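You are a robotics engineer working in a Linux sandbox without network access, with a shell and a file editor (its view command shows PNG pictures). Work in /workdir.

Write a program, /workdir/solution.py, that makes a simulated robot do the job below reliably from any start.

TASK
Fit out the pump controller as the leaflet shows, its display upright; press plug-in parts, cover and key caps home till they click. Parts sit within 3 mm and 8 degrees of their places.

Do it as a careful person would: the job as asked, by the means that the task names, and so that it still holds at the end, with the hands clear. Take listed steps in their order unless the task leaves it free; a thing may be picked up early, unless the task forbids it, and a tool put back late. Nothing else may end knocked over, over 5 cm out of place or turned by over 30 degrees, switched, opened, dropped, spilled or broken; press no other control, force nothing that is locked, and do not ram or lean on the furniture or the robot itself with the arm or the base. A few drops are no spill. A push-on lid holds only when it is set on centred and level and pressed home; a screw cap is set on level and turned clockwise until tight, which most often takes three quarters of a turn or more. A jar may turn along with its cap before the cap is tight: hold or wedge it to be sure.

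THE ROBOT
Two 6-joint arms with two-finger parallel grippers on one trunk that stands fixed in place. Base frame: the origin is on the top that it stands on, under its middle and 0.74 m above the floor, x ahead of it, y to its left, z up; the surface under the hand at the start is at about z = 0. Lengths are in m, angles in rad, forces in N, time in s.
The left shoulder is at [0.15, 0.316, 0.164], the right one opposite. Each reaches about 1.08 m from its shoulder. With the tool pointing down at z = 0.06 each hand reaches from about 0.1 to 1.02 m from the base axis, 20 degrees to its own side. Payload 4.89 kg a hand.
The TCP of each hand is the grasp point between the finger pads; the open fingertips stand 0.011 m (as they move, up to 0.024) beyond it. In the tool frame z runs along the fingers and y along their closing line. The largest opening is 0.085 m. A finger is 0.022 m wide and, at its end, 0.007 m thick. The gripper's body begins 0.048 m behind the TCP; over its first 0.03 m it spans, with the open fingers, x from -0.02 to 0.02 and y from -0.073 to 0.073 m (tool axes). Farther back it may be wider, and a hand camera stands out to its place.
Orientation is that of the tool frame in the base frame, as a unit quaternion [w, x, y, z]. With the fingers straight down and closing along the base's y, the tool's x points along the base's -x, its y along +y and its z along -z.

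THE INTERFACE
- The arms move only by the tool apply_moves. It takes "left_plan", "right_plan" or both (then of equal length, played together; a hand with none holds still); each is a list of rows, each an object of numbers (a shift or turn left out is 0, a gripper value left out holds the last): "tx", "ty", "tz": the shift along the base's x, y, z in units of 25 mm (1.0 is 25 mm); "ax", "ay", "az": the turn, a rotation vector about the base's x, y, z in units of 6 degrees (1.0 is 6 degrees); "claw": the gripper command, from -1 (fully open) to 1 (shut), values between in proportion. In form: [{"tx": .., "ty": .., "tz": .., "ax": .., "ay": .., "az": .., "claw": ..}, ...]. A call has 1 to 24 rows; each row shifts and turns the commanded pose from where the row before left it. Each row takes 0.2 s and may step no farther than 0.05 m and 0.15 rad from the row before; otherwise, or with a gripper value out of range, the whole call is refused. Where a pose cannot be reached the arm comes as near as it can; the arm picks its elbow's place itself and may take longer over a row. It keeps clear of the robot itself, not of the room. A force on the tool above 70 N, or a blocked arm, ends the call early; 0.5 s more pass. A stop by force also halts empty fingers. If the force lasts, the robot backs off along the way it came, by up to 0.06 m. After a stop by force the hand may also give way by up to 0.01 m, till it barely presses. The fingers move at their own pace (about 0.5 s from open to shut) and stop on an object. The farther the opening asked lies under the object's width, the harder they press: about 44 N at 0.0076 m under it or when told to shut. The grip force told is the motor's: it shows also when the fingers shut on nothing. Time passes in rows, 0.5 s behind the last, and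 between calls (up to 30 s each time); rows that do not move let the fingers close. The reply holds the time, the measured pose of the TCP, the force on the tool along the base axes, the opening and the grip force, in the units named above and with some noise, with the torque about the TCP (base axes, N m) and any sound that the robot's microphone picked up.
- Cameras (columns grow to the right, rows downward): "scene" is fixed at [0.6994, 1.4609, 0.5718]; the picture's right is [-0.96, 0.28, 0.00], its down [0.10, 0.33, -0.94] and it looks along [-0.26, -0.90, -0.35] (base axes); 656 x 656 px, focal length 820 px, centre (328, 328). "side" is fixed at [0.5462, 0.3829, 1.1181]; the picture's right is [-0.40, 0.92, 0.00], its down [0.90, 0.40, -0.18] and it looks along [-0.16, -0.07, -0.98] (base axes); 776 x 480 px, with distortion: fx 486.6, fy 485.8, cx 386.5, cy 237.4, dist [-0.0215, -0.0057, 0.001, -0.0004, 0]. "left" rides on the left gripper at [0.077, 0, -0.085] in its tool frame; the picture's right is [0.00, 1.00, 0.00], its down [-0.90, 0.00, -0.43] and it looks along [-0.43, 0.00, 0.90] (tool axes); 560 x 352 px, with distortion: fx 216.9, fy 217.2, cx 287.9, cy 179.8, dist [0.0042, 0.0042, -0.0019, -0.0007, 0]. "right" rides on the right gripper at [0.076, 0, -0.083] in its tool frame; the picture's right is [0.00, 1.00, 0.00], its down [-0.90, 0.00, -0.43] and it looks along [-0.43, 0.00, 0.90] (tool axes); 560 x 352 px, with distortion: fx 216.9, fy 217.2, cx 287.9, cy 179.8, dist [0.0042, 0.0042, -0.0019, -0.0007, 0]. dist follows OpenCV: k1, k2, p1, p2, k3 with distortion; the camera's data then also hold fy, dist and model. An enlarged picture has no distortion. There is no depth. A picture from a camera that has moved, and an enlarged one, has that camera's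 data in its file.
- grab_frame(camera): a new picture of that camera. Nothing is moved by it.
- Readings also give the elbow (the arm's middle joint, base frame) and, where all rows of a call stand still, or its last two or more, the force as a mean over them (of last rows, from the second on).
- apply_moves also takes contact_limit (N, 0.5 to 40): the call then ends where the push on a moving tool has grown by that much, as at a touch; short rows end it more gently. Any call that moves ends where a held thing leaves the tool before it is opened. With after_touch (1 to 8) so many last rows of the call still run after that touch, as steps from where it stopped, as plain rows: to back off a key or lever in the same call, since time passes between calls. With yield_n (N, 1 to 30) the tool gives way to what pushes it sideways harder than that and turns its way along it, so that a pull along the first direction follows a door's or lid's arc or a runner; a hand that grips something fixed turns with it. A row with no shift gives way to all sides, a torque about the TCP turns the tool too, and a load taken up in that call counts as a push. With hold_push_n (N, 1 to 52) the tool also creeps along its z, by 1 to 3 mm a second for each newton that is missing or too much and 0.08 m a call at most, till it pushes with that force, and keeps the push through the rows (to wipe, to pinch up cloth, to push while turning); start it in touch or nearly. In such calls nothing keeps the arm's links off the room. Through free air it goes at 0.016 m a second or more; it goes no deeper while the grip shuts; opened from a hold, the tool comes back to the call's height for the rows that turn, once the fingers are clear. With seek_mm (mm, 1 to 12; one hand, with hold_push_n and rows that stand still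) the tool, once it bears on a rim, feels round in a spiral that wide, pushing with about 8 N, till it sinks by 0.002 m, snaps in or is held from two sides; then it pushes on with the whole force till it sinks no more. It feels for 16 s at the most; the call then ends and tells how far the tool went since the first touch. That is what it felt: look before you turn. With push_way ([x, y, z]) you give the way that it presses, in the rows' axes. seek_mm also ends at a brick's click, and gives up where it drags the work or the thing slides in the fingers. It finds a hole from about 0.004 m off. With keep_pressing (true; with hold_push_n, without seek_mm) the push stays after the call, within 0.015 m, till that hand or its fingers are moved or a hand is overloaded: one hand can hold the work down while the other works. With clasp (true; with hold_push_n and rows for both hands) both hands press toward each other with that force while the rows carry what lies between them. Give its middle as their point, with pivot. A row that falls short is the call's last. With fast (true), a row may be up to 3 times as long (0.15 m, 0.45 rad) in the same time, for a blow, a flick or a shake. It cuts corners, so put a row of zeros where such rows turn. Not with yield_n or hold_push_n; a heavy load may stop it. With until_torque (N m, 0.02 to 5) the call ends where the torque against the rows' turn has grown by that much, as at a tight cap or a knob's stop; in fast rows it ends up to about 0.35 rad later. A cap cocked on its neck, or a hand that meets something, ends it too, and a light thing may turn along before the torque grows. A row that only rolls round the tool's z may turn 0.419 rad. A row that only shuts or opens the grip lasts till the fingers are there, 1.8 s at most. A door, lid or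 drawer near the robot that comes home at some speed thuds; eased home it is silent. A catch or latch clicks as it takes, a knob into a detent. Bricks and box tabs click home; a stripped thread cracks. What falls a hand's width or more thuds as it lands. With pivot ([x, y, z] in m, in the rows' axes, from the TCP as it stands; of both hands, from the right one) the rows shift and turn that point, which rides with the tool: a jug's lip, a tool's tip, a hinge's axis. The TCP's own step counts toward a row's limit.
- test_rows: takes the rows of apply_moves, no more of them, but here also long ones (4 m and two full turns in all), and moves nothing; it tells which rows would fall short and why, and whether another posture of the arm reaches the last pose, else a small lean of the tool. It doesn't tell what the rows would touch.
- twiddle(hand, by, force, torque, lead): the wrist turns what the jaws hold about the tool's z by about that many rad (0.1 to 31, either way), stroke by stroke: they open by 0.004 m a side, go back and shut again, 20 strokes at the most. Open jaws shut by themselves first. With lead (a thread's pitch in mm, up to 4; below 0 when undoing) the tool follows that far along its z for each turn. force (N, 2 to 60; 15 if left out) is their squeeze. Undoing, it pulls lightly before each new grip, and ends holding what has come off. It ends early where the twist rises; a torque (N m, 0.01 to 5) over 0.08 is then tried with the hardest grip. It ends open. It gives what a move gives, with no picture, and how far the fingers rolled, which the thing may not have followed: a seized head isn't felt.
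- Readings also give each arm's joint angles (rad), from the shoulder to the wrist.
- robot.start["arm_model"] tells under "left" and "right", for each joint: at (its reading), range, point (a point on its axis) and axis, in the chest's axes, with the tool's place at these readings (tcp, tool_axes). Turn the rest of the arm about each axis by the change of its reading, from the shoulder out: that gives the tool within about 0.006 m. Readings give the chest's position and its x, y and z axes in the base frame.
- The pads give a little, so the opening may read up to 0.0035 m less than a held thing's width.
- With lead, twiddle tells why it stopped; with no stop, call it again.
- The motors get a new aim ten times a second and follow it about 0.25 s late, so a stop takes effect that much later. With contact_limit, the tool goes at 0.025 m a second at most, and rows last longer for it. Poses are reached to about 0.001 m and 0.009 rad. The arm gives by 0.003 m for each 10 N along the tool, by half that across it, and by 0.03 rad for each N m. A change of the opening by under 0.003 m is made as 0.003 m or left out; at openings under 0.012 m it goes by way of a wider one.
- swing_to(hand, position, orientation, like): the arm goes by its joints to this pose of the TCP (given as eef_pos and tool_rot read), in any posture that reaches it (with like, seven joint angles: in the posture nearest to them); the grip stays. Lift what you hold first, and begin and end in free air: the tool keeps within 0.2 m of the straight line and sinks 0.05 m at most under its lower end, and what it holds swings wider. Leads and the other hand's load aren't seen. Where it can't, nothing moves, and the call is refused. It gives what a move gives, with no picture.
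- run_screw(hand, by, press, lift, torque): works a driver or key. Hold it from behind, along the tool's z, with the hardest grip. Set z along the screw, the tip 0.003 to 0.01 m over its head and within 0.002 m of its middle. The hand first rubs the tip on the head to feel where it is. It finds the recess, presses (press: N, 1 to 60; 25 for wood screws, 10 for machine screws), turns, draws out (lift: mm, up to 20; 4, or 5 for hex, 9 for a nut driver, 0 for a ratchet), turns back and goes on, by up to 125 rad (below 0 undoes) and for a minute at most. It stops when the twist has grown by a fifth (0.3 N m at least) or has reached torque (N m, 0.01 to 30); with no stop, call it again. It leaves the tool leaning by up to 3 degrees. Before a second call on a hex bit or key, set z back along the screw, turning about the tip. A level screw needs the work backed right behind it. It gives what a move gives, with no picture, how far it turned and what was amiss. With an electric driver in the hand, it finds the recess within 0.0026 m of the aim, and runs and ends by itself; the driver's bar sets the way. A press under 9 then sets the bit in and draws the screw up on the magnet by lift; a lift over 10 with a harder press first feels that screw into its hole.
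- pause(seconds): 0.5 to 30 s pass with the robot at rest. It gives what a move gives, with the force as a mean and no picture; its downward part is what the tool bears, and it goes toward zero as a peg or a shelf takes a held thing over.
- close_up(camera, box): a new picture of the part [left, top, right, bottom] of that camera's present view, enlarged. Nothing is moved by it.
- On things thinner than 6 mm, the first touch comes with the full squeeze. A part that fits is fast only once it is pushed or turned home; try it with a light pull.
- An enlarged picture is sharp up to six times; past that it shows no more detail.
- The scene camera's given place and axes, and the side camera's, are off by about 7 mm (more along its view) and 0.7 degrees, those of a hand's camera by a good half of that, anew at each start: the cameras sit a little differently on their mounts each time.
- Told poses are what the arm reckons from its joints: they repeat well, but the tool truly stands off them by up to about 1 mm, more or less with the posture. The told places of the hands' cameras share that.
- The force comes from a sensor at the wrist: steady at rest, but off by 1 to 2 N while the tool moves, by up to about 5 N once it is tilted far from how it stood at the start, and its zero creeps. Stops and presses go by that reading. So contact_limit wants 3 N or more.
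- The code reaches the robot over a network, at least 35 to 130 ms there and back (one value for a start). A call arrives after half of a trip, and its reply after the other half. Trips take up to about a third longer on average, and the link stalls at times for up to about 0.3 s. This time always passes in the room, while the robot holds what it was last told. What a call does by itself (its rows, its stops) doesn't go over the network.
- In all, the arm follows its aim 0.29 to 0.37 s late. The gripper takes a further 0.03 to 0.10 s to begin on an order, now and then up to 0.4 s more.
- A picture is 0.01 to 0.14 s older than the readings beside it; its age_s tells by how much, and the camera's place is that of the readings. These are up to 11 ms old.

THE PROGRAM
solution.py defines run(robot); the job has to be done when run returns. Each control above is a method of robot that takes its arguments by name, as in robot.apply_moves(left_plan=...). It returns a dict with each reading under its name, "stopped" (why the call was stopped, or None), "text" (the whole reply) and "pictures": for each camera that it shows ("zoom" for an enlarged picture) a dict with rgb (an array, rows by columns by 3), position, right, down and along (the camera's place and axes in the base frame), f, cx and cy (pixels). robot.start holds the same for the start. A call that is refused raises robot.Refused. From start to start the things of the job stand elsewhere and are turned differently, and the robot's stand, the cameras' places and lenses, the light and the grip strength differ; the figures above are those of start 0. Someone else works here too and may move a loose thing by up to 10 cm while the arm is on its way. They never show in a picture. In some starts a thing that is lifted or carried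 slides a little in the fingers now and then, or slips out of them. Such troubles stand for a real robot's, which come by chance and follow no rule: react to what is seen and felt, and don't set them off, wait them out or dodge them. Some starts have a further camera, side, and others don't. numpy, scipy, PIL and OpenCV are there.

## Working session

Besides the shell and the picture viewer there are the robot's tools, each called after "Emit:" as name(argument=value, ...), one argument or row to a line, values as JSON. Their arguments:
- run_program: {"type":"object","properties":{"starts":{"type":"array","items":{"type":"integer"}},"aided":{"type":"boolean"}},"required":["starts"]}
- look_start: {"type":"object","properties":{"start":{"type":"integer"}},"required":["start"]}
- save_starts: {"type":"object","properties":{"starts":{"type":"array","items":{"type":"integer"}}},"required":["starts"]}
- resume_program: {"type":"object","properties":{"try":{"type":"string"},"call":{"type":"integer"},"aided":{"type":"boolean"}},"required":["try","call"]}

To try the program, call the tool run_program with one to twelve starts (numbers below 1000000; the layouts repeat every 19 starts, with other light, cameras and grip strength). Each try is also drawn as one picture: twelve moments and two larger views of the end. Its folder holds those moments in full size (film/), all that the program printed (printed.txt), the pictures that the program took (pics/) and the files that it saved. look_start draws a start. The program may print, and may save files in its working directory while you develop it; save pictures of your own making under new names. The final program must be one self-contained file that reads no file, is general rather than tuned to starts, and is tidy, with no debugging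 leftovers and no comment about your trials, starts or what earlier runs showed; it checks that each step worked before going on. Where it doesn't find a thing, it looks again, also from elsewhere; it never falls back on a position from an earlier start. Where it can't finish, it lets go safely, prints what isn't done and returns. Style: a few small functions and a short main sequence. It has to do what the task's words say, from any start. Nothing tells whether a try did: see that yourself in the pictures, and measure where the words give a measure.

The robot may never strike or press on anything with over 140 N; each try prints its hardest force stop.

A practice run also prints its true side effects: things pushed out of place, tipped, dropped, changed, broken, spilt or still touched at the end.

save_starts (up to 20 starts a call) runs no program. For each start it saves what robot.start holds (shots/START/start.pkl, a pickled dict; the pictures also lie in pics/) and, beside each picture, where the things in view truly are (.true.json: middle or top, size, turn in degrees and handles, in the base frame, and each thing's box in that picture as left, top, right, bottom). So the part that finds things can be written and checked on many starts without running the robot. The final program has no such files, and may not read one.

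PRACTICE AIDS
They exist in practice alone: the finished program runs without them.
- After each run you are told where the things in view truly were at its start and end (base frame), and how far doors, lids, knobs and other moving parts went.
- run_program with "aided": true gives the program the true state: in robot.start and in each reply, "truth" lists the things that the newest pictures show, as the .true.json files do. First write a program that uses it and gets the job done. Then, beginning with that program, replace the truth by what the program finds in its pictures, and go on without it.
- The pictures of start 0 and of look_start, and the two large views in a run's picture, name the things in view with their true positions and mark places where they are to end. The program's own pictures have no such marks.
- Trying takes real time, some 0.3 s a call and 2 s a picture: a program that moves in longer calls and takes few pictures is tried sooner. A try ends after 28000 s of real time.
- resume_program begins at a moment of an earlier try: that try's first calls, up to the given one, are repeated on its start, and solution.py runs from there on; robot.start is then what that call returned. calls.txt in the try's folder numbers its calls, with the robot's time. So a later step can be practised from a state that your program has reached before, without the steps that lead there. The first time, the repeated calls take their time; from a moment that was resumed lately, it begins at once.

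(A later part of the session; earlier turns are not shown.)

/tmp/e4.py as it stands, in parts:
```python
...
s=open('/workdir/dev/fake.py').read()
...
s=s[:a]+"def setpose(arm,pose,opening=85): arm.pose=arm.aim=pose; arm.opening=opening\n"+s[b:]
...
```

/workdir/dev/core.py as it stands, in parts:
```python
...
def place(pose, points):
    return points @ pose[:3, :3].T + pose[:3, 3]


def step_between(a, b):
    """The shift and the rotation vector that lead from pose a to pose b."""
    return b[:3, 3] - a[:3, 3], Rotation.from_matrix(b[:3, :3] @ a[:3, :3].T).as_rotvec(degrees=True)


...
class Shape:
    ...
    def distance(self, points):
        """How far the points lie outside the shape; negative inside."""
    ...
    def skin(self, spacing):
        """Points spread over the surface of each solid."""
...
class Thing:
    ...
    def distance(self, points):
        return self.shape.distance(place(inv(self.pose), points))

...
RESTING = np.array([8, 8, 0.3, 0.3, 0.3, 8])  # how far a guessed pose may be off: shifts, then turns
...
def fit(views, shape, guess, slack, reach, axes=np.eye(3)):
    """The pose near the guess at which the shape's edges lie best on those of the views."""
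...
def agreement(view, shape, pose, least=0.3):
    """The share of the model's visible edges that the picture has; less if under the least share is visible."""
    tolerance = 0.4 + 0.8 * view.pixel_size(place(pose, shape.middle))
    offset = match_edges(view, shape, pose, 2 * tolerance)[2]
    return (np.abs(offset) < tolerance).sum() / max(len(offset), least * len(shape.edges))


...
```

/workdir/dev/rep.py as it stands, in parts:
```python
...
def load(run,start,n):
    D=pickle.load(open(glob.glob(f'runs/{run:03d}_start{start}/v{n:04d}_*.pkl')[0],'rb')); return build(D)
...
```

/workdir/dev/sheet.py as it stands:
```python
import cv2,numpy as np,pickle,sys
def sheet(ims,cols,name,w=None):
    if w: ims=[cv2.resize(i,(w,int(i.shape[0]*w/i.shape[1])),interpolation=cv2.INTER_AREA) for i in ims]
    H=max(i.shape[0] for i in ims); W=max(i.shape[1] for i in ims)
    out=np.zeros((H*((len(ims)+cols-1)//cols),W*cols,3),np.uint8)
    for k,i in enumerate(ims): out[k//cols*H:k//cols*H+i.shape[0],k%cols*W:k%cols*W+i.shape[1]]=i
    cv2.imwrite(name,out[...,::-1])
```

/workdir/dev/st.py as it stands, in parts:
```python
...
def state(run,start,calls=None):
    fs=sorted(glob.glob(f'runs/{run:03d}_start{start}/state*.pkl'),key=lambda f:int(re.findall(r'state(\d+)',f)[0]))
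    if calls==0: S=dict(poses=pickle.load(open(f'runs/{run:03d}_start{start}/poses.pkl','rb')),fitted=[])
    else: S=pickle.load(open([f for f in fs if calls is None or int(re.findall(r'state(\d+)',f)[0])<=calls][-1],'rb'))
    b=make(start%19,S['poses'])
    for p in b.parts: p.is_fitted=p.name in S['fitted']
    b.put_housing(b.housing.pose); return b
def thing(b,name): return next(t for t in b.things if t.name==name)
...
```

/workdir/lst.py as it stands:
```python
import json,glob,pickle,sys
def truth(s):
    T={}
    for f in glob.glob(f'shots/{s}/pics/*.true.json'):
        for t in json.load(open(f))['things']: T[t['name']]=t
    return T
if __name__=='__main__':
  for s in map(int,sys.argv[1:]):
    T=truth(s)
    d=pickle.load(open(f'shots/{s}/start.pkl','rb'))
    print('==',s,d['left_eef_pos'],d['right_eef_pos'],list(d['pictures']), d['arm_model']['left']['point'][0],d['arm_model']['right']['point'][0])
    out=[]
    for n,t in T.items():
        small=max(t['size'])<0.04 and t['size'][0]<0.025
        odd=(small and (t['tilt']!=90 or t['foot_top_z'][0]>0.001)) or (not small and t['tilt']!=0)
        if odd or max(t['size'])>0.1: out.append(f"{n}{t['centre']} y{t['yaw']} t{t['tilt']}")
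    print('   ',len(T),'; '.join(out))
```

```bash
cd /workdir && grep -n "identify" runs/020_start1/log.txt | grep -E "\((1[6-8][0-9])\.[0-9],-?[0-9]\.[0-9]" | head -20; grep -n "holder" runs/020_start1/log.txt | head; python3 -c "
from lst import truth
import json
for t in truth(1).items() if isinstance(truth(1),dict) else truth(1): print(t)
" | cut -c1-220
```

```text
12:[129|87] identify #10 no [('black holder', 0.38)] (516.2,340.0,-0.0) +z off=0.0 yaw=46.0 0.3s
13:[129|88] identify #11 no [('grey holder', 0.41)] (45.2,585.9,0.0) +z off=0.0 yaw=45.0 0.3s
14:[129|89] identify #12 no [('grey holder', 0.48)] (300.1,-114.8,-0.0) +z off=0.0 yaw=-127.7 0.3s
15:[129|90] identify #13 no [('grey holder', 0.38)] (599.4,71.9,0.0) +z off=0.0 yaw=-134.1 0.3s
16:[129|91] identify #14 no [('grey holder', 0.33)] (513.2,-19.6,0.0) +z off=0.0 yaw=47.4 0.3s
20:[136|97] identify #18 OK [('black holder', 1.0)] (564.7,389.1,0.0) +z off=0.0 yaw=-134.8 0.3s
21:[136|98] identify #19 OK [('grey holder', 0.96)] (196.2,49.3,0.0) +z off=0.1 yaw=-144.4 0.3s
('white capacitor', {'name': 'white capacitor', 'centre': [0.246, 0.19, 0.028], 'size': [0.028, 0.028, 0.055], 'yaw': 132.0, 'tilt': 0, 'foot_top_z': [0.0, 0.055]})
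('green terminal plug', {'name': 'green terminal plug', 'centre': [0.397, 0.367, 0.007], 'size': [0.014, 0.024, 0.029], 'yaw': 19.0, 'tilt': 90, 'foot_top_z': [0.0, 0.014], 'box': [175, 87, 197, 109]})
('orange terminal plug', {'name': 'orange terminal plug', 'centre': [0.556, 0.171, 0.007], 'size': [0.014, 0.019, 0.029], 'yaw': 130.0, 'tilt': 90, 'foot_top_z': [0.0, 0.014], 'box': [96, 173, 115, 189]})
('grey terminal plug', {'name': 'grey terminal plug', 'centre': [0.215, 0.254, 0.007], 'size': [0.014, 0.014, 0.029], 'yaw': 110.0, 'tilt': 90, 'foot_top_z': [0.0, 0.014]})
('black relay', {'name': 'black relay', 'centre': [0.592, 0.203, 0.007], 'size': [0.014, 0.029, 0.033], 'yaw': -7.0, 'tilt': 90, 'foot_top_z': [0.0, 0.014], 'box': [117, 186, 138, 203]})
('purple flow module', {'name': 'purple flow module', 'centre': [0.495, 0.503, 0.006], 'size': [0.012, 0.016, 0.027], 'yaw': -34.0, 'tilt': 90, 'foot_top_z': [0.0, 0.012], 'box': [262, 143, 275, 159]})
('blue relay', {'name': 'blue relay', 'centre': [0.266, 0.352, 0.007], 'size': [0.013, 0.021, 0.027], 'yaw': 81.0, 'tilt': 90, 'foot_top_z': [0.0, 0.013], 'box': [146, -2, 169, 13]})
('red fuse', {'name': 'red fuse', 'centre': [0.37, 0.452, 0.006], 'size': [0.022, 0.012, 0.025], 'yaw': -41.0, 'tilt': 90, 'foot_top_z': [0.0, 0.012], 'box': [223, 70, 243, 91]})
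('yellow fuse', {'name': 'yellow fuse', 'centre': [0.618, 0.281, 0.006], 'size': [0.018, 0.012, 0.025], 'yaw': -98.0, 'tilt': 90, 'foot_top_z': [0.0, 0.012], 'box': [162, 199, 174, 211]})
('display module', {'name': 'display module', 'centre': [0.496, 0.129, 0.017], 'size': [0.05, 0.03, 0.033], 'yaw': 138.0, 'tilt': 0, 'foot_top_z': [0.0, 0.033], 'box': [47, 138, 85, 171]})
('controller cover', {'name': 'controller cover', 'centre': [0.313, -0.109, 0.027], 'size': [0.176, 0.116, 0.053], 'yaw': -127.0, 'tilt': 0, 'foot_top_z': [0.0, 0.053]})
('red key cap', {'name': 'red key cap', 'centre': [0.155, 0.26, 0.006], 'size': [0.012, 0.012, 0.026], 'yaw': 146.0, 'tilt': 90, 'foot_top_z': [0.0, 0.012]})
('yellow key cap', {'name': 'yellow key cap', 'centre': [0.395, 0.072, 0.006], 'size': [0.012, 0.012, 0.026], 'yaw': -167.0, 'tilt': 90, 'foot_top_z': [0.0, 0.012], 'box': [2, 86, 23, 104]})
('white key cap', {'name': 'white key cap', 'centre': [0.174, 0.0, 0.017], 'size': [0.012, 0.012, 0.026], 'yaw': 94.0, 'tilt': 0, 'foot_top_z': [0.004, 0.03]})
('black key cap', {'name': 'black key cap', 'centre': [0.124, 0.292, 0.006], 'size': [0.012, 0.012, 0.026], 'yaw': -145.0, 'tilt': 90, 'foot_top_z': [0.0, 0.012]})
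('black parts holder', {'name': 'black parts holder', 'centre': [0.566, 0.389, 0.007], 'size': [0.144, 0.152, 0.014], 'yaw': -135.0, 'tilt': 0, 'foot_top_z': [0.0, 0.014], 'box': [162, 134, 264, 227]})
```

```bash
cd /workdir && cat dev/show.py dev/st.py dev/rep.py dev/t2.py dev/t3.py dev/p5.py dev/plan2.py dev/ed.py dev/smoke.py dev/fake.py
```

```text
import sys,glob,cv2,os
sys.path.insert(0,os.path.dirname(__file__))
from sheet import sheet
# show.py RUN start:ids start:ids ... [cN]
ims=[]; cols=4
for arg in sys.argv[2:]:
    if arg[0]=='c': cols=int(arg[1:]); continue
    s,l=arg.split(':'); run=f'/workdir/runs/{int(sys.argv[1]):03d}_start{s}'; ids=[]
    for a in l.split(','):
        if '-' in a: x,y=map(int,a.split('-')); ids+=range(x,y+1)
        else: ids.append(int(a))
    ims+=[cv2.imread(f)[...,::-1] for i in ids for f in glob.glob(f'{run}/d{i:04d}.jpg')]
sheet(ims,cols,'/workdir/v/a.jpg',min(560,1500//cols))
# bench from a state dump: st.load(run,start,calls=None)
from fake import *
import glob,re
def state(run,start,calls=None):
    fs=sorted(glob.glob(f'runs/{run:03d}_start{start}/state*.pkl'),key=lambda f:int(re.findall(r'state(\d+)',f)[0]))
    if calls==0: S=dict(poses=pickle.load(open(f'runs/{run:03d}_start{start}/poses.pkl','rb')),fitted=[])
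    else: S=pickle.load(open([f for f in fs if calls is None or int(re.findall(r'state(\d+)',f)[0])<=calls][-1],'rb'))
    b=make(start%19,S['poses'])
    for p in b.parts: p.is_fitted=p.name in S['fitted']
    b.put_housing(b.housing.pose); return b
def thing(b,name): return next(t for t in b.things if t.name==name)
def gaps(b,arm,tool,opening,but=None,limit=15):
    skin=place(tool,gripper_skin(round(opening))); balls=arm.links(tool[None])[0][0]; out={}
    for o in b.obstacles(arm,but):
        d=o.distance(skin); e=o.distance(balls)-arm.RADII; e[:arm.NEAR_BASE]=99
        if d.min()<limit: out[getattr(o,'name','arm')]=(round(float(d.min()),1),gripper_skin(round(opening))[d.argmin()].round().tolist())
        if e.min()<limit+10: out[getattr(o,'name','arm')+'/ball']=(round(float(e.min()),1),int(e.argmin()))
    return out
# replay of dumped views
from fake import *
import glob
from sheet import sheet
class Cam: pass
def load(run,start,n):
    D=pickle.load(open(glob.glob(f'runs/{run:03d}_start{start}/v{n:04d}_*.pkl')[0],'rb')); return build(D)
def build(D):
    things={t.name:t for t in [housing(),*furnishings(),*parts_in_order()]}; V=[]
    for d in D['views']:
        v=View.__new__(View); v.camera=Cam(); v.camera.mount=d['mount']; v.camera.mat=d['mat']; v.told=d['told']; v.focal=d['focal']; v.principal=d['principal']; v.grain=d['grain']
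        v.rgb=cv2.imdecode(d['rgb'],1).astype(np.float32); v.size=np.array(v.rgb.shape[1::-1])
        v.blinds=[(things[n].shape if n else Shape([[*r[:6],r[6]] for r in t]),p) for t,p,n in d['blinds']]; V.append(v)
    D['views']=V; D['part']=things[D['name']]; return D
def zoom(view,shape,poses,k=3,half=85,gain=1.0,text=''):
    c=view.pixels(place(poses[0],shape.middle)); x0,y0=np.clip((c-half).astype(int),0,view.size-2*half)
    im=cv2.resize((255*np.clip(view.rgb[y0:y0+2*half,x0:x0+2*half]/255*gain,0,1)**0.7).astype(np.uint8),None,fx=k,fy=k,interpolation=cv2.INTER_CUBIC)
    for pose,col in zip(poses,[(255,0,255),(0,255,0),(255,255,0)]):
        pts=view.edges(shape,pose)[0]; pts=pts[view.shows(pts,shape)]
        for u,v in (view.pixels(pts)-[x0,y0]+.5)*k-.5: cv2.circle(im,(int(round(u)),int(round(v))),1,col,-1)
    cv2.putText(im,text,(4,20),0,0.6,(255,0,0),2); return im
# regression of locate on dumped views
from rep import *
class B:
    def __init__(s,D):
        v=D['views'][0]; s.T=[]; s.housing=Thing('housing',MAST,pose=shift(x=9999))
        names={id(t.shape):t for t in []}
        for shape,pose in v.blinds[3:]:
            if shape is not D['part'].shape: s.T.append(Thing('x',shape,pose=pose))
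    def known(s,but=None): return s.T
fs=sorted(glob.glob('runs/01[78]*/v*_locate.pkl'))[int(sys.argv[1])::2]; n=0
for f in fs:
    D=build(pickle.load(open(f,'rb'))); p=D['part']
    if len(D['views'])<2: continue
    core.close_views=lambda *a:D['views']; p.pose=D['guess']; old=not np.allclose(D['pose'],D['guess'])
    ok=locate(B(D),None,p); n+=1
    d=min((norm(step_between(p.pose@t@frame(p.shape.middle),D['pose']@frame(p.shape.middle))[0]),norm(step_between(p.pose@t,D['pose'])[1])) [::-1] for t in p.twins)
    if ok!=old or d[1]>1 or d[0]>9: print(f[5:],p.name,'old',old,'new',ok,np.round(d,1),[round(float(likeness(v,p,p.pose)),2) for v in D['views']],[round(float(likeness(v,p,D['pose'])),2) for v in D['views']],flush=True)
print(n)
from rep import *
exec(open('dev/t2.py').read().split('fs=')[0].split('from rep import *')[1])
ims=[]
for a in sys.argv[1:]:
    r,s,n=map(int,a.split(':')); D=load(r,s,n); p=D['part']; core.close_views=lambda *a:D['views']; p.pose=D['guess']; b=B(D); ok=locate(b,None,p)
    pts=place(D['pose'],p.shape.skin(3)); print(a,ok,can_lie(b,p,D['pose']),pts[:,2].min().round(1),[(t.shape.size.round().tolist(),t.distance(pts).min().round(1)) for t in b.T if t.distance(pts).min()<5])
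    ims+=[zoom(v,p.shape,[D['pose'],p.pose],k=2,half=95,text=a) for v in D['views']]
cv2.imwrite('v/a.jpg',np.vstack([np.hstack(ims[i:i+4]) for i in range(0,len(ims),4)])[...,::-1])
from st import *
def diag(b,part,ai,n=5):
    arm=b.arms[ai]
    if ai: make_way(b,arm)
    print(part.name,part.centre(),part.pose[:3,2],'other',b.other(arm).pose[:3,3])
    def show(g):
        t=part.pose@g.hand; r=hand_room(b,arm,part,t,g.opening)
        return r,(t[:3,2].round(2).tolist(),t[:3,0].round(2).tolist(),g.width,gaps(b,arm,t,g.opening,part,6),r.round(1),'self',arm.room([t],g.opening,[]).round(),arm.rolls(t[None]).round(),[b.way(arm,x,g.opening) is not None for x in (t@shift(z=-BACK),shift(z=LIFT)@t)] if r>0 else '')
    for rest in (part.rests[0],part.nearest_rest(part.pose)):
        R=sorted([show(g) for g in (*top_grips(part,part.pose,5),*side_grips(part,part.pose,rest,5,0))],key=lambda x:-x[0])
        for r in R[:n]: print(*r[1])
        print()
    plan=carrying_plan(b,arm,part)
    if plan:
        g,rest=plan; print('plan',show(g)[1],rest[2,:3]); setpose(arm,shift(z=LIFT)@part.pose@g.hand,g.width); arm.held=inv(g.hand)
        print('spots',len(free_spots(b,arm,part))); t=time.time()
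        for pose in islice(free_places(b,arm,part,rest),5): print(pose[:3,3],pose[:3,2],b.way(arm,shift(z=LIFT)@pose@g.hand,g.width,part) is not None,round(time.time()-t,1))
        load = place(arm.held, part.shape.skin(part.shape.size.max() / 8))
        for h in (0,30,80,150,250,350): print(h,arm.room([shift(z=h)@arm.pose],g.width,b.obstacles(arm,part),12,load).round(1),gaps(b,arm,shift(z=h)@arm.pose,g.width,part),end='; ')
if __name__=='__main__':
    b=state(int(sys.argv[1]),int(sys.argv[2])); diag(b,thing(b,sys.argv[3]),int(sys.argv[4]))
# offline planning test: real surveyed layouts (S) or random ones (rS)
from st import *
from plan import layout
def real(s):
    fs=[f for f in glob.glob('runs/*/poses.pkl') if int(re.findall(r'start(\d+)',f)[0])%19==s and int(f[5:8])>=14]
    if not fs: return None
    P=pickle.load(open(max(fs),'rb')); L=layout(s)
    return {k:P.get(k) if P.get(k) is not None else L[k] for k in L}
def random_layout(seed):
    rng=np.random.default_rng(seed); have=[s for s in range(19) if real(s)]; s=rng.choice(have); P=real(s)
    b=make(s,P); H=P['housing']
    for p in b.parts: p.pose=None
    Ls=[layout(k) for k in range(19) if (k==2)==(s==2)]
    for p in [b.parts[10]]+b.parts:
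        while p.pose is None:
            L=Ls[rng.integers(len(Ls))]; names=['cover'] if p.name=='cover' else [n for n in L if n not in ('cover','housing','leaflet') and 'holder' not in n] if s==2 else [n for n in L if (('cap' in n or n=='display') and 'cap' in p.name or p.name=='display' and 'cap' in n or n==p.name)]
            src=L.get(names[rng.integers(len(names))])
            if src is None: continue
            xy=(H@inv(L['housing'])@src)[:2,3]+rng.normal(0,25,2)
            rest=p.rests[0] if p.name in('cover','display','capacitor') else p.rests[1]
            pose=shift(*xy)@turn(Z,rng.uniform(0,360))@rest; pts=place(pose,p.shape.skin(5))
            if min(t.distance(pts).min() for t in b.known())>15 and min(norm((pts-a.base)[:,:2],axis=1).min() for a in b.arms)>110 and place(inv(P['leaflet']),pts)[:,1].max()<0 or 0: p.pose=pose
            elif p.name=='cover' and min(t.distance(pts).min() for t in b.known())>15: p.pose=pose
    return s,{t.name:t.pose for t in b.things}
def sim(tag,only=None):
    s,P=random_layout(int(tag[1:])) if tag[0]=='r' else (int(tag),real(int(tag)))
    if P is None: return
    b=make(s,P); out=[]; t0=time.process_time()
    Bench.look=lambda b,a,*k:b.sight(a,a.pose)
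    for part in b.parts:
        steps=''; arm=b.arms[0]; t1=time.process_time()
        if only and part.name!=only: part.is_fitted=True; b.put_housing(b.housing.pose); continue
        if only: return b,part
        at=part.centre().round()[:2]
        try:
            for k in range(5):
                arm=b.arms[0]; n=len(close_views(b,arm,part))
                if n<2: steps+=f'v{n}'
                plan=seating_plan(b,arm,part)
                if plan:
                    g,seat=plan; setpose(arm,shift(z=LIFT)@part.pose@g.hand,g.width); arm.held=inv(g.hand)
                    if not b.go(arm,shift(z=entry_height(b,part,seat)+14)@b.housing.pose@seat@g.hand,part): raise Mishap('no way to seat')
                    setpose(arm,b.housing.pose@seat@g.hand@shift(z=-BACK),g.width+5); arm.held=None; part.is_fitted=True; b.put_housing(b.housing.pose); steps+='S'; break
                plan=carrying_plan(b,arm,part)
                if not plan:
                    arm=b.arms[1]; make_way(b,arm); n=len(close_views(b,arm,part)); plan=carrying_plan(b,arm,part); steps+='h'+(f'v{n}' if n<2 else '')
                if not plan: raise Mishap('no grip')
                g,rest=plan; part.tried.append(part.pose@g.hand); setpose(arm,shift(z=LIFT)@part.pose@g.hand,g.width); arm.held=inv(g.hand)
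                for pose in islice(free_places(b,arm,part,rest),40):
                    if b.go(arm,shift(z=LIFT)@pose@g.hand,part): break
                else: pose=part.pose; steps+='(back)'
                part.pose=pose; setpose(arm,pose@g.hand@shift(z=-BACK),g.width+12); arm.held=None
                steps+=('U' if rest[2,2]>.9 else 'L')+('' if g.opening-g.width>6 else "'")
                make_way(b,b.arms[0])
            else: raise Mishap('loop')
        except Mishap as e:
            steps+=f'!{e} {part.name}@{at}'; part.is_fitted=True; b.put_housing(b.housing.pose)
            for a in b.arms: a.held=None; setpose(a,a.stance(a.bearing(a.pose[:3,3]) if a is b.arms[0] else 45*-a.sense,360,400))
            make_way(b,b.arms[0])
        dt=time.process_time()-t1
        out.append(steps+(f'({dt:.0f}s)' if dt>10 else ''))
    print(tag,f'L{s}' if tag[0]=='r' else '',' '.join(out),f'{time.process_time()-t0:.0f}s',flush=True)
if __name__=='__main__':
    for s in sys.argv[1:]: sim(s)
def sub(p,*pairs):
    p='/workdir/src/'+p+'.py'; s=open(p).read()
    for a,b in pairs:
        assert a in s,(p,a); s=s.replace(a,b)
    open(p,'w').write(s)
def between(p,a,b,new):
    p='/workdir/src/'+p+'.py'; s=open(p).read(); i=s.index(a); j=s.index(b,i) if b else len(s)
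    open(p,'w').write(s[:i]+new+s[j:])
# runs solution.py against a dumb fake robot for a few calls, to catch plain errors
import runpy,pickle,os,tempfile,numpy as np
from scipy.spatial.transform import Rotation as R
S=pickle.load(open('/workdir/shots/0/start.pkl','rb'))
class Stop(BaseException): pass
class F:
    start=S; n=0
    class Refused(Exception): pass
    st=dict(S,stopped=None)
    def test_rows(s,**k): return {}
    def apply_moves(s,**k):
        for side in ('left','right'):
            for r in k.get(side+'_plan',[]):
                s.st[side+'_eef_pos']=list(np.add(s.st[side+'_eef_pos'],[r[c]*.025 for c in('tx','ty','tz')]))
                w,x,y,z=s.st[side+'_tool_rot']; x,y,z,w=(R.from_rotvec([r[c]*6 for c in('ax','ay','az')],degrees=True)*R.from_quat([x,y,z,w])).as_quat(); s.st[side+'_tool_rot']=[w,x,y,z]
        return dict(s.st)
    def close_up(s,camera,box):
        s.n+=1
        if s.n>3: raise Stop
        return dict(pictures=dict(zoom=S['pictures'][camera]))
os.chdir(tempfile.mkdtemp())
try: runpy.run_path('/workdir/solution.py')['run'](F())
except Stop: print('smoke ok')
import sys,pickle,os,copy,time; sys.path.insert(0,'/workdir'); sys.path.insert(0,'/workdir/dev'); os.chdir('/workdir')
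import core; from core import *
np.set_printoptions(precision=1,suppress=True,linewidth=200)
class Fake:
    def __init__(s,start): s.start=pickle.load(open(f'shots/{start}/start.pkl','rb'))
    def test_rows(s,**k): return {}
def setpose(arm,pose,opening=85): arm.pose=arm.aim=pose; arm.opening=opening
Arm.follow=lambda self,poses:setpose(self,poses[-1],self.opening)
Arm.send=lambda self,poses,**k:setpose(self,poses[-1],self.opening) if poses else None
Arm.grip=lambda self,o:setpose(self,self.pose,o)
def make(start,poses):
    b=Bench(Fake(start))
    for t in b.things: t.pose=poses.get(t.name)
    b.put_housing(b.housing.pose); c=b.housing.centre(); b.arms.sort(key=lambda a:norm(a.base-c))
    for a in b.arms: setpose(a,a.stance(a.bearing(a.pose[:3,3]),360,400))
    make_way(b,b.arms[0]); setpose(b.arms[0],lookouts(b.arms[0],c,100)[0]); return b
def why(b,arm,tool,opening,but=None):
    return {getattr(o,'name','arm'):round(float(g),1) for o in b.obstacles(arm,but) for g in [arm.room([tool],opening,[o])[0]] if g<arm.room([tool],opening,[])[0]-1e-6 and g<5}, arm.room([tool],opening,[])[0].round(1)
```

```bash
cd /workdir && grep -n "white key cap" runs/020_start1/log.txt | sed -n 1,60p | cut -c1-200; python3 dev/show.py 20 1:19 c1
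```

```text
41:[186|141] identify #39 OK [('black relay', 0.8), ('grey plug', 0.51), ('white key cap', 0.47), ('capacitor', 0.39), ('black key cap', 0.38)] (607.7,200.6,7.0) +x off=0.0 yaw=173.0 2.1s
42:[186|142] identify #40 OK [('capacitor', 0.92), ('grey plug', 0.49), ('black key cap', 0.42), ('white key cap', 0.42)] (244.8,189.4,-0.0) +z off=0.0 yaw=112.2 1.5s
47:[186|147] identify #45 OK [('grey plug', 0.88), ('white key cap', 0.54)] (208.5,266.8,7.0) +x off=0.0 yaw=-69.4 1.0s
51:[186|151] identify #49 no [('white key cap', 0.61)] (391.1,-81.6,6.0) +x off=0.0 yaw=-37.8 0.4s
52:[186|152] identify #50 no [('white key cap', 0.46)] (381.0,446.3,6.0) +x off=0.0 yaw=160.2 0.3s
53:[186|153] identify #51 no [('white key cap', 0.56)] (542.1,180.1,0.0) +z off=0.0 yaw=-157.5 0.4s
54:[186|154] identify #52 no [('white key cap', 0.44)] (550.4,161.0,-0.0) +z off=0.0 yaw=-157.6 0.5s
58:[204|160] identify #56 no [('white key cap', 0.41)] (134.7,272.0,6.0) +x off=0.0 yaw=-33.0 0.3s
59:[204|161] identify #57 no [('white key cap', 0.35)] (617.1,277.4,-0.0) +z off=0.0 yaw=-29.9 0.4s
60:[204|162] identify #58 no [('white key cap', 0.54)] (547.1,179.1,0.0) +z off=0.0 yaw=-67.5 0.4s
61:[204|163] identify #59 no [('white key cap', 0.47)] (547.5,179.0,-0.0) +z off=0.0 yaw=142.4 0.4s
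62:[204|164] identify #60 no [('white key cap', 0.54)] (246.7,112.6,3.9) +z off=0.0 yaw=45.0 0.4s
63:[204|165] identify #61 no [('white key cap', 0.29)] (196.8,82.3,4.0) +z off=0.0 yaw=-127.5 0.3s
64:[204|166] identify #62 no [('white key cap', 0.52)] (173.9,61.0,4.0) +z off=0.0 yaw=29.9 0.4s
65:[204|167] identify #63 no [('white key cap', 0.56)] (139.3,36.4,4.1) +z off=0.0 yaw=15.0 0.4s
68:[218|173] identify #66 no [('white key cap', 0.34)] (549.5,161.3,6.0) +x off=0.0 yaw=41.4 0.4s
69:[218|174] identify #67 no [('white key cap', 0.56)] (242.1,120.1,3.9) +z off=0.0 yaw=142.6 0.4s
70:[218|175] identify #68 no [('white key cap', 0.58)] (204.2,91.6,30.0) -z off=0.0 yaw=97.5 0.4s
71:[218|176] identify #69 no [('white key cap', 0.48)] (168.7,66.1,4.0) +z off=0.0 yaw=22.5 0.3s
72:[218|177] identify #70 no [('white key cap', 0.54)] (135.5,42.8,4.1) +z off=0.0 yaw=97.5 0.4s
74:[225|181] identify #72 no [('white key cap', 0.42)] (536.7,165.9,6.0) +x off=0.0 yaw=42.6 0.4s
75:[225|182] identify #73 no [('white key cap', 0.39)] (360.9,442.7,6.0) +x off=0.0 yaw=47.2 0.3s
76:[225|183] identify #74 no [('white key cap', 0.32)] (366.6,436.6,6.0) +x off=0.0 yaw=52.9 0.4s
77:[225|184] identify #75 no [('white key cap', 0.49)] (569.0,178.2,6.0) +x off=0.0 yaw=-140.8 0.4s
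79:[235|189] identify #77 no [('white key cap', 0.31)] (373.8,454.9,-0.0) +z off=0.0 yaw=142.5 0.4s
80:[235|190] identify #78 no [('white key cap', 0.33)] (366.4,434.2,6.0) +x off=0.0 yaw=52.7 0.4s
82:[239|194] identify #80 no [('white key cap', 0.33)] (371.0,841.6,6.0) +x off=0.0 yaw=-135.1 0.3s
83:[239|195] identify #81 no [('white key cap', 0.23)] (375.4,454.1,-0.0) +z off=0.0 yaw=-157.2 0.5s
84:[239|196] identify #82 no [('white key cap', 0.36)] (613.6,264.1,6.0) +x off=0.0 yaw=65.3 0.4s
85:[239|197] identify #83 no [('white key cap', 0.46)] (378.4,451.3,-0.0) +z off=0.0 yaw=157.6 0.4s
87:[244|201] identify #85 no [('white key cap', 0.3)] (380.7,459.0,6.0) +x off=0.0 yaw=-126.1 0.4s
88:[244|202] identify #86 no [('white key cap', 0.28)] (621.1,282.4,0.0) +z off=0.0 yaw=-105.0 0.4s
89:[244|203] identify #87 no [('white key cap', 0.32)] (216.7,691.1,6.0) +x off=0.0 yaw=-134.9 0.3s
90:[244|204] identify #88 no [('white key cap', 0.39)] (52.7,548.7,6.0) +x off=0.0 yaw=44.9 0.3s
92:[249|208] identify #90 no [('white key cap', 0.36)] (407.1,74.9,6.0) +x off=0.0 yaw=-167.2 0.3s
93:[249|209] identify #91 no [('white key cap', 0.35)] (380.0,444.4,6.0) +x off=0.0 yaw=139.8 0.3s
94:[249|210] identify #92 no [('white key cap', 0.51)] (146.4,260.3,-0.0) +z off=0.0 yaw=-75.1 0.4s
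95:[249|211] identify #93 no [('white key cap', 0.51)] (371.5,433.9,6.0) +x off=0.0 yaw=142.5 0.4s
96:[249|212] identify #94 no [('white key cap', 0.52)] (230.6,114.0,3.9) +z off=0.0 yaw=-157.5 0.3s
97:[249|213] identify #95 no [('white key cap', 0.67)] (197.9,87.4,4.0) +z off=0.0 yaw=142.6 0.3s
98:[249|214] identify #96 no [('white key cap', 0.52)] (161.4,64.7,4.0) +z off=0.0 yaw=-59.8 0.3s
99:[249|215] identify #97 no [('white key cap', 0.54)] (127.4,40.4,4.1) +z off=0.0 yaw=-97.4 0.3s
101:[256|219] identify #99 no [('white key cap', 0.29)] (539.3,173.7,0.0) +z off=0.0 yaw=120.0 0.4s
102:[256|220] identify #100 no [('white key cap', 0.5)] (380.9,449.0,6.0) +x off=0.0 yaw=152.5 0.3s
103:[256|221] identify #101 no [('white key cap', 0.6)] (162.4,247.8,-0.0) +z off=0.0 yaw=-30.0 0.4s
104:[256|222] identify #102 no [('white key cap', 0.69)] (234.3,106.9,3.9) +z off=0.0 yaw=135.2 0.4s
105:[256|223] identify #103 no [('white key cap', 0.58)] (197.0,83.0,4.0) +z off=0.0 yaw=-150.0 0.4s
106:[256|224] identify #104 no [('white key cap', 0.67)] (165.9,57.3,4.0) +z off=0.0 yaw=44.8 0.3s
107:[256|225] identify #105 no [('white key cap', 0.52)] (129.8,32.5,4.1) +z off=0.0 yaw=-142.7 0.3s
109:[262|229] identify #107 no [('white key cap', 0.49)] (564.7,165.7,0.0) +z off=0.0 yaw=67.5 0.3s
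110:[262|230] identify #108 no [('white key cap', 0.55)] (388.3,66.2,-0.0) +z off=0.0 yaw=-0.2 0.4s
111:[262|231] identify #109 no [('white key cap', 0.54)] (382.6,446.3,6.0) +x off=0.0 yaw=-147.1 0.5s
113:[267|235] identify #111 no [('white key cap', 0.26)] (615.3,294.6,6.1) +x off=0.0 yaw=-68.8 0.4s
114:[267|236] identify #112 no [('white key cap', 0.56)] (544.0,178.7,0.1) +z off=4.9 yaw=-60.0 0.6s
115:[267|237] identify #113 no [('white key cap', 0.45)] (355.6,452.9,5.1) +x off=2.1 yaw=-44.3 0.6s
116:[267|238] identify #114 no [('white key cap', 0.5)] (575.9,178.8,0.0) +z off=1.9 yaw=-135.0 0.4s
117:[267|239] identify #115 no [('white key cap', 0.57)] (522.9,253.9,11.3) +x off=0.4 yaw=-134.7 0.6s
118:[267|240] identify #116 no [('white key cap', 0.59)] (381.8,116.7,30.7) -z off=1.1 yaw=-52.6 0.6s
119:[267|241] identify #117 no [('white key cap', 0.49)] (405.1,-77.2,34.2) +x off=0.1 yaw=139.1 0.4s
120:[267|242] identify #118 no [('white key cap', 0.59)] (291.4,207.0,31.4) -z off=0.7 yaw=-60.3 0.6s
```

View /workdir/v/a.jpg

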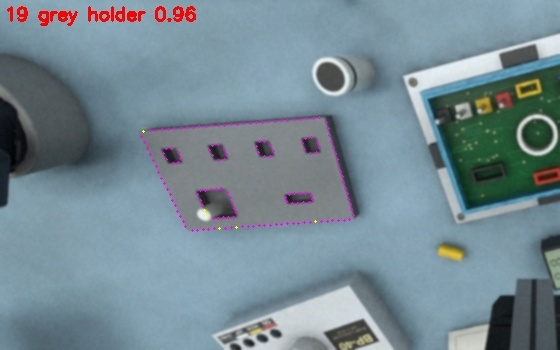

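```bash
cd /workdir && grep -n -E "holder.*\]" runs/020_start8/log.txt | grep OK; grep -n "red key cap" runs/020_start8/log.txt | tail -32 | cut -c1-260; python3 -c "
from lst import truth
for k,t in truth(8).items():
    if 'holder' in k or 'red key' in k or 'cover' in k: print(t)
"; cat lst.py
```

```text
18:[127|95] identify #16 OK [('black holder', 1.0)] (565.9,389.6,0.0) +z off=0.1 yaw=-134.9 0.3s
19:[127|96] identify #17 OK [('grey holder', 1.0)] (173.8,119.6,0.0) +z off=0.0 yaw=-121.2 0.3s
321:[1659|1196] take red key cap left #244 a=0.98 seen [0.1, 0.3, 0.0] [-0.0, -0.0, -0.1] width 30.8/26/31 tool (88.3,64.1,39.2) -z off=14.7 yaw=-114.1 held None
322:[1679|1205] locate red key cap left True ['#245', '#246'] [0.99, 0.94] (74.9,65.5,6.0) +x off=0.0 yaw=-24.7 moved [-0.2, -0.2, -0.0] [0.0, 0.0, -0.1]
323:[1679|1205] seating_plan red key cap left False 0.0s
324:[1679|1207] carrying_plan red key cap left True 8.7s
327:[1701|1214] take red key cap left #247 a=1.00 seen [0.1, 0.1, 0.0] [-0.0, -0.0, 0.2] width 30.8/26/31 tool (87.8,63.1,39.3) -z off=14.8 yaw=65.2 held None
328:[1722|1224] locate red key cap left True ['#248', '#249'] [0.97, 0.96] (75.2,65.6,6.0) +x off=0.0 yaw=-24.6 moved [0.1, 0.0, -0.0] [0.0, 0.0, -0.1]
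329:[1722|1224] seating_plan red key cap left False 0.0s
330:[1722|1226] carrying_plan red key cap left True 6.7s
333:[1740|1233] take red key cap left #250 a=0.98 seen [-0.3, -0.4, 0.0] [0.0, 0.0, 0.6] width 30.8/26/31 tool (88.9,61.5,39.6) -z off=14.9 yaw=66.2 held None
335:[1744|1238] identify #252 OK [('red key cap', 0.92)] (74.5,64.2,6.0) +x off=0.0 yaw=-24.6 0.3s
336:[1762|1246] locate red key cap left True ['#253', '#254'] [0.68, 0.87] (75.7,65.2,6.0) +x off=0.0 yaw=-24.8 moved [1.2, 1.0, -0.0] [-0.0, -0.0, -0.3]
337:[1762|1246] seating_plan red key cap left False 0.0s
338:[1762|1248] carrying_plan red key cap left True 7.6s
341:[1784|1256] take red key cap left #255 a=0.95 seen [-0.4, 0.4, 0.0] [-0.0, -0.0, 0.1] width 30.8/26/31 tool (87.8,63.6,39.4) -z off=14.7 yaw=-114.7 held None
342:[1805|1265] locate red key cap left True ['#256', '#257'] [0.97, 0.97] (74.9,65.5,6.0) +x off=0.0 yaw=-24.7 moved [-0.4, -0.1, -0.0] [0.0, 0.0, 0.0]
343:[1805|1265] seating_plan red key cap left False 0.0s
344:[1805|1267] carrying_plan red key cap left True 11.2s
347:[1833|1274] take red key cap left #258 a=0.98 seen [0.3, 0.2, 0.0] [0.0, 0.0, -0.1] width 30.8/26/31 tool (88.2,63.4,39.4) -z off=14.9 yaw=-114.9 held None
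348:[1853|1283] locate red key cap left True ['#259', '#260'] [0.99, 0.97] (74.9,65.7,6.0) +x off=0.0 yaw=-24.5 moved [-0.2, 0.0, -0.0] [-0.0, -0.0, 0.2]
349:[1853|1283] seating_plan red key cap left False 0.0s
350:[1853|1285] carrying_plan red key cap left True 9.1s
353:[1876|1292] take red key cap left #261 a=0.98 seen [-0.1, -0.4, 0.0] [0.0, 0.0, 0.1] width 30.8/26/31 tool (88.3,63.9,39.1) -z off=14.9 yaw=65.6 held None
355:[1880|1297] identify #263 OK [('red key cap', 0.92)] (75.7,65.7,6.0) +x off=0.0 yaw=-24.5 0.4s
356:[1898|1305] locate red key cap left True ['#264', '#265'] [0.99, 0.88] (75.3,65.4,6.0) -y off=0.0 yaw=-25.0 moved [-0.4, -0.3, -0.0] [81.7, -37.7, -0.4]
357:[1898|1305] seating_plan red key cap left False 0.0s
358:[1898|1307] carrying_plan red key cap left True 7.4s
361:[1923|1315] take red key cap left #266 a=0.91 seen [0.0, 0.1, 0.0] [0.0, 0.0, 0.5] width 30.8/26/31 tool (89.0,62.3,39.3) -z off=14.9 yaw=-114.3 held None
362:[1943|1324] locate red key cap left True ['#267', '#268'] [0.99, 0.97] (74.9,65.5,6.0) -y off=0.0 yaw=-24.6 moved [-0.5, -0.0, -0.0] [-0.0, -0.0, -0.1]
363:[1943|1324] seating_plan red key cap left False 0.0s
364:[1943|1326] carrying_plan red key cap left True 9.1s
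367:[1966|1333] take red key cap left #269 a=0.95 seen [0.0, -0.1, 0.0] [0.0, 0.0, 0.3] width 30.8/26/31 tool (88.1,63.9,39.3) -z off=14.9 yaw=65.4 held None
368:[1967|1334] MISHAP in persist the red key cap could not be fitted
{'name': 'controller cover', 'centre': [0.363, -0.07, 0.027], 'size': [0.176, 0.116, 0.053], 'yaw': 129.0, 'tilt': 0, 'foot_top_z': [0.0, 0.053]}
{'name': 'red key cap', 'centre': [0.087, 0.06, 0.006], 'size': [0.012, 0.012, 0.026], 'yaw': -114.0, 'tilt': 90, 'foot_top_z': [-0.002, 0.014]}
import json,glob,pickle,sys
def truth(s):
    T={}
    for f in glob.glob(f'shots/{s}/pics/*.true.json'):
        for t in json.load(open(f))['things']: T[t['name']]=t
    return T
if __name__=='__main__':
  for s in map(int,sys.argv[1:]):
    T=truth(s)
    d=pickle.load(open(f'shots/{s}/start.pkl','rb'))
    print('==',s,d['left_eef_pos'],d['right_eef_pos'],list(d['pictures']), d['arm_model']['left']['point'][0],d['arm_model']['right']['point'][0])
    out=[]
    for n,t in T.items():
        small=max(t['size'])<0.04 and t['size'][0]<0.025
        odd=(small and (t['tilt']!=90 or t['foot_top_z'][0]>0.001)) or (not small and t['tilt']!=0)
        if odd or max(t['size'])>0.1: out.append(f"{n}{t['centre']} y{t['yaw']} t{t['tilt']}")
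    print('   ',len(T),'; '.join(out))
```

```bash
cd /workdir && python3 dev/show.py 20 8:234-239 c3; ls runs/020_start8 | grep -v "^d0\|^v0"; tail -5 runs/020_start8/printed.txt
```

```text
calls.txt
film
film.png
log.txt
pics
poses.pkl
printed.txt
solution.py
state1051.pkl
state1137.pkl
state235.pkl
state294.pkl
state379.pkl
state464.pkl
state551.pkl
state638.pkl
state723.pkl
state810.pkl
state842.pkl
state873.pkl
state904.pkl
state992.pkl
red key cap: the fingers met something
red key cap: the fingers met something
red key cap: the fingers met something
Stopped: the red key cap could not be fitted. Not done: red key cap.
end 1969.1 1336 263
```

View /workdir/v/a.jpg

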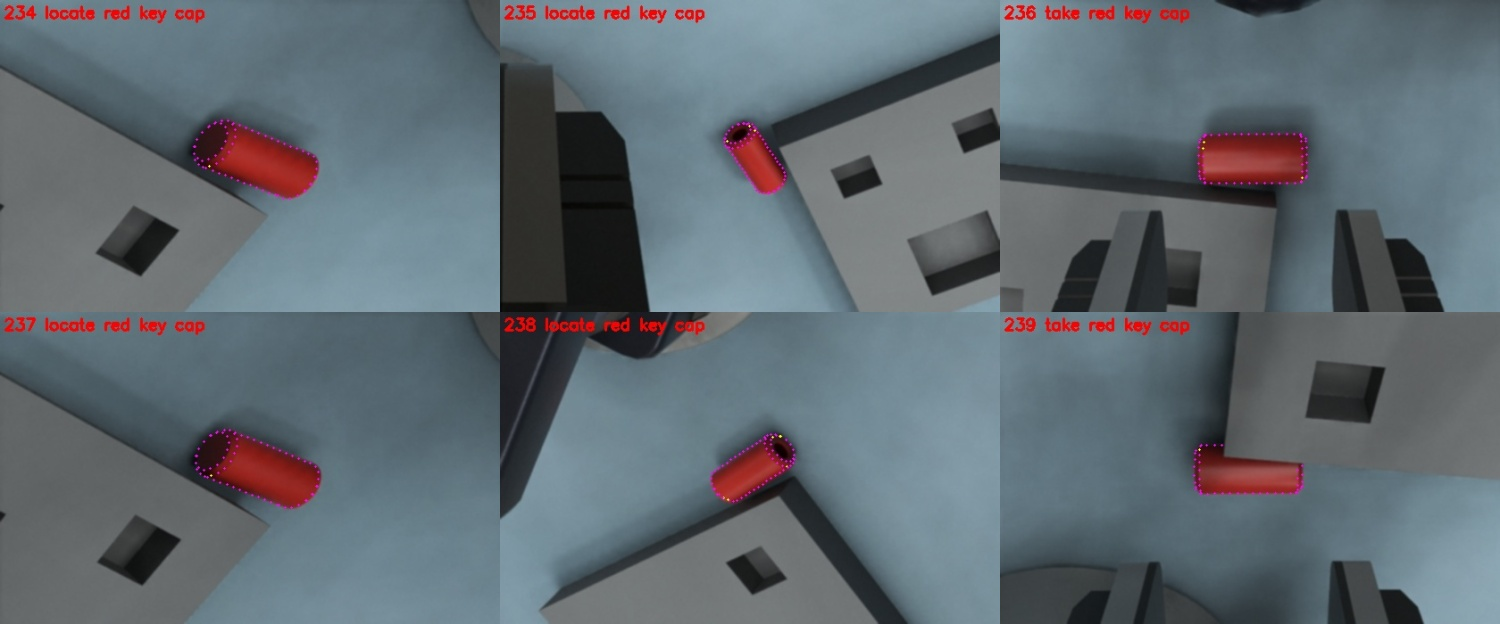

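```bash
cd /workdir && cat > dev/h1.py <<'E'
from rep import *
from st import state,thing
b=state(20,8); h=thing(b,'grey holder')
for n in (235,238,246,249,257):
    D=load(20,8,n); V=D['views']
    for v in V: v.blinds=[(h.shape if np.allclose(s.size,h.shape.size) else s,p) for s,p in v.blinds]
    p=fit(V,h.shape,h.pose,RESTING/3,4)
    print(n,step_between(h.pose,p),[round(agreement(v,h.shape,q,0.1),2) for v in V for q in (h.pose,p)])
    pts=place(D['pose'],D['part'].shape.skin(2)); print('  gap',h.distance(pts).min(),h.shape.distance(place(inv(p),pts)).min())
E
python3 dev/h1.py; grep -n -B1 -A3 "MISHAP in take" runs/020_start8/log.txt | head -30 | cut -c1-250; grep -n "grey" runs/020_start8/printed.txt | head
```

```text
235 (array([-0. , -0.6,  0. ]), array([-0. ,  0. , -0.2])) [np.float64(0.44), np.float64(1.0), np.float64(1.0), np.float64(1.0)]
  gap 2.861633025422634 2.4020145632413943
238 (array([-0.3, -0.2,  0. ]), array([-0. ,  0. , -0.1])) [np.float64(0.93), np.float64(1.0), np.float64(1.0), np.float64(1.0)]
  gap 2.6927900325487997 2.395794535962139
246 (array([-0.7, -0.6,  0. ]), array([-0.,  0., -0.])) [np.float64(0.35), np.float64(1.0), np.float64(0.47), np.float64(1.0)]
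  gap 2.779883270486053 1.9058241322701264
249 (array([-0.5, -0.4, -0. ]), array([ 0. , -0. ,  0.1])) [np.float64(0.38), np.float64(1.0), np.float64(0.98), np.float64(1.0)]
  gap 2.566490396208792 1.8701935633184945
257 (array([-0.7, -0.7, -0. ]), array([-0., -0., -0.])) [np.float64(0.35), np.float64(1.0), np.float64(0.44), np.float64(1.0)]
  gap 2.771817252651701 1.8199025110577765
56-[192|153] seating_plan grey plug left False 0.0s
57:[207|164] MISHAP in take the fingers missed it
58-[207|164] take grey plug left #54 a=1.00 seen [-0.1, -0.1, -0.0] [-0.0, 0.0, 0.0] width 25.8/14/26 tool (415.2,543.1,28.6) -z off=34.9 yaw=-18.3 held None
59-[216|172] locate grey plug left False ['#55', '#56'] [0.04, 0.01] (390.1,550.8,7.0) +x off=0.0 yaw=-18.3 moved [0.0, 0.0, 0.0] [0.0, 0.0, 0.0]
60-[222|175] wide #57 left (403.8,546.8,299.9) -z off=0.3 yaw=-99.7
--
305-[1573|1155]   send {'contact_limit': 5} stopped: the force on the tool changed by as much as w heard: None F [0.0, -1.0, 2.2]  []
306:[1573|1155] MISHAP in take the fingers met something
307-[1573|1155] take red key cap left #236 a=0.95 seen [-0.1, 0.5, 0.0] [-0.0, -0.0, 0.1] width 30.8/26/31 tool (88.8,63.3,39.3) -z off=14.9 yaw=-114.8 held None
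308-[1594|1164] locate red key cap left True ['#237', '#238'] [0.99, 0.91] (75.2,65.5,6.0) +x off=0.0 yaw=-24.7 moved [-0.1, -0.2, -0.0] [0.0, 0.0, -0.0]
309-[1594|1164] seating_plan red key cap left False 0.0s
--
311-[1615|1173]   send {'contact_limit': 5} stopped: the force on the tool changed by as much as w heard: None F [0.8, -2.4, 0.9]  []
312:[1615|1173] MISHAP in take the fingers met something
313-[1615|1173] take red key cap left #239 a=0.98 seen [-0.2, 0.1, 0.0] [-0.0, -0.0, 0.3] width 30.8/26/31 tool (88.9,62.8,39.2) -z off=14.6 yaw=65.3 held None
314-[1620|1177] wide #240 left (405.5,230.8,299.8) -z off=0.3 yaw=121.6
315-[1620|1178] identify #241 OK [('red key cap', 0.93)] (99.0,54.2,6.0) +x off=0.0 yaw=155.4 0.4s
--
319-[1659|1196]   send {'contact_limit': 5} stopped: the force on the tool changed by as much as w heard: None F [0.6, -2.0, 1.2]  []
320:[1659|1196] MISHAP in take the fingers met something
321-[1659|1196] take red key cap left #244 a=0.98 seen [0.1, 0.3, 0.0] [-0.0, -0.0, -0.1] width 30.8/26/31 tool (88.3,64.1,39.2) -z off=14.7 yaw=-114.1 held None
322-[1679|1205] locate red key cap left True ['#245', '#246'] [0.99, 0.94] (74.9,65.5,6.0) +x off=0.0 yaw=-24.7 moved [-0.2, -0.2, -0.0] [0.0, 0.0, -0.1]
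323-[1679|1205] seating_plan red key cap left False 0.0s
--
325-[1701|1214]   send {'contact_limit': 5} stopped: the force on the tool changed by as much as w heard: None F [0.4, -1.6, 1.3]  []
326:[1701|1214] MISHAP in take the fingers met something
327-[1701|1214] take red key cap left #247 a=1.00 seen [0.1, 0.1, 0.0] [-0.0, -0.0, 0.2] width 30.8/26/31 tool (87.8,63.1,39.3) -z off=14.8 yaw=65.2 held None
328-[1722|1224] locate red key cap left True ['#248', '#249'] [0.97, 0.96] (75.2,65.6,6.0) +x off=0.0 yaw=-24.6 moved [0.1, 0.0, -0.0] [0.0, 0.0, -0.1]
329-[1722|1224] seating_plan red key cap left False 0.0s
--
1:grey plug: the fingers missed it
```

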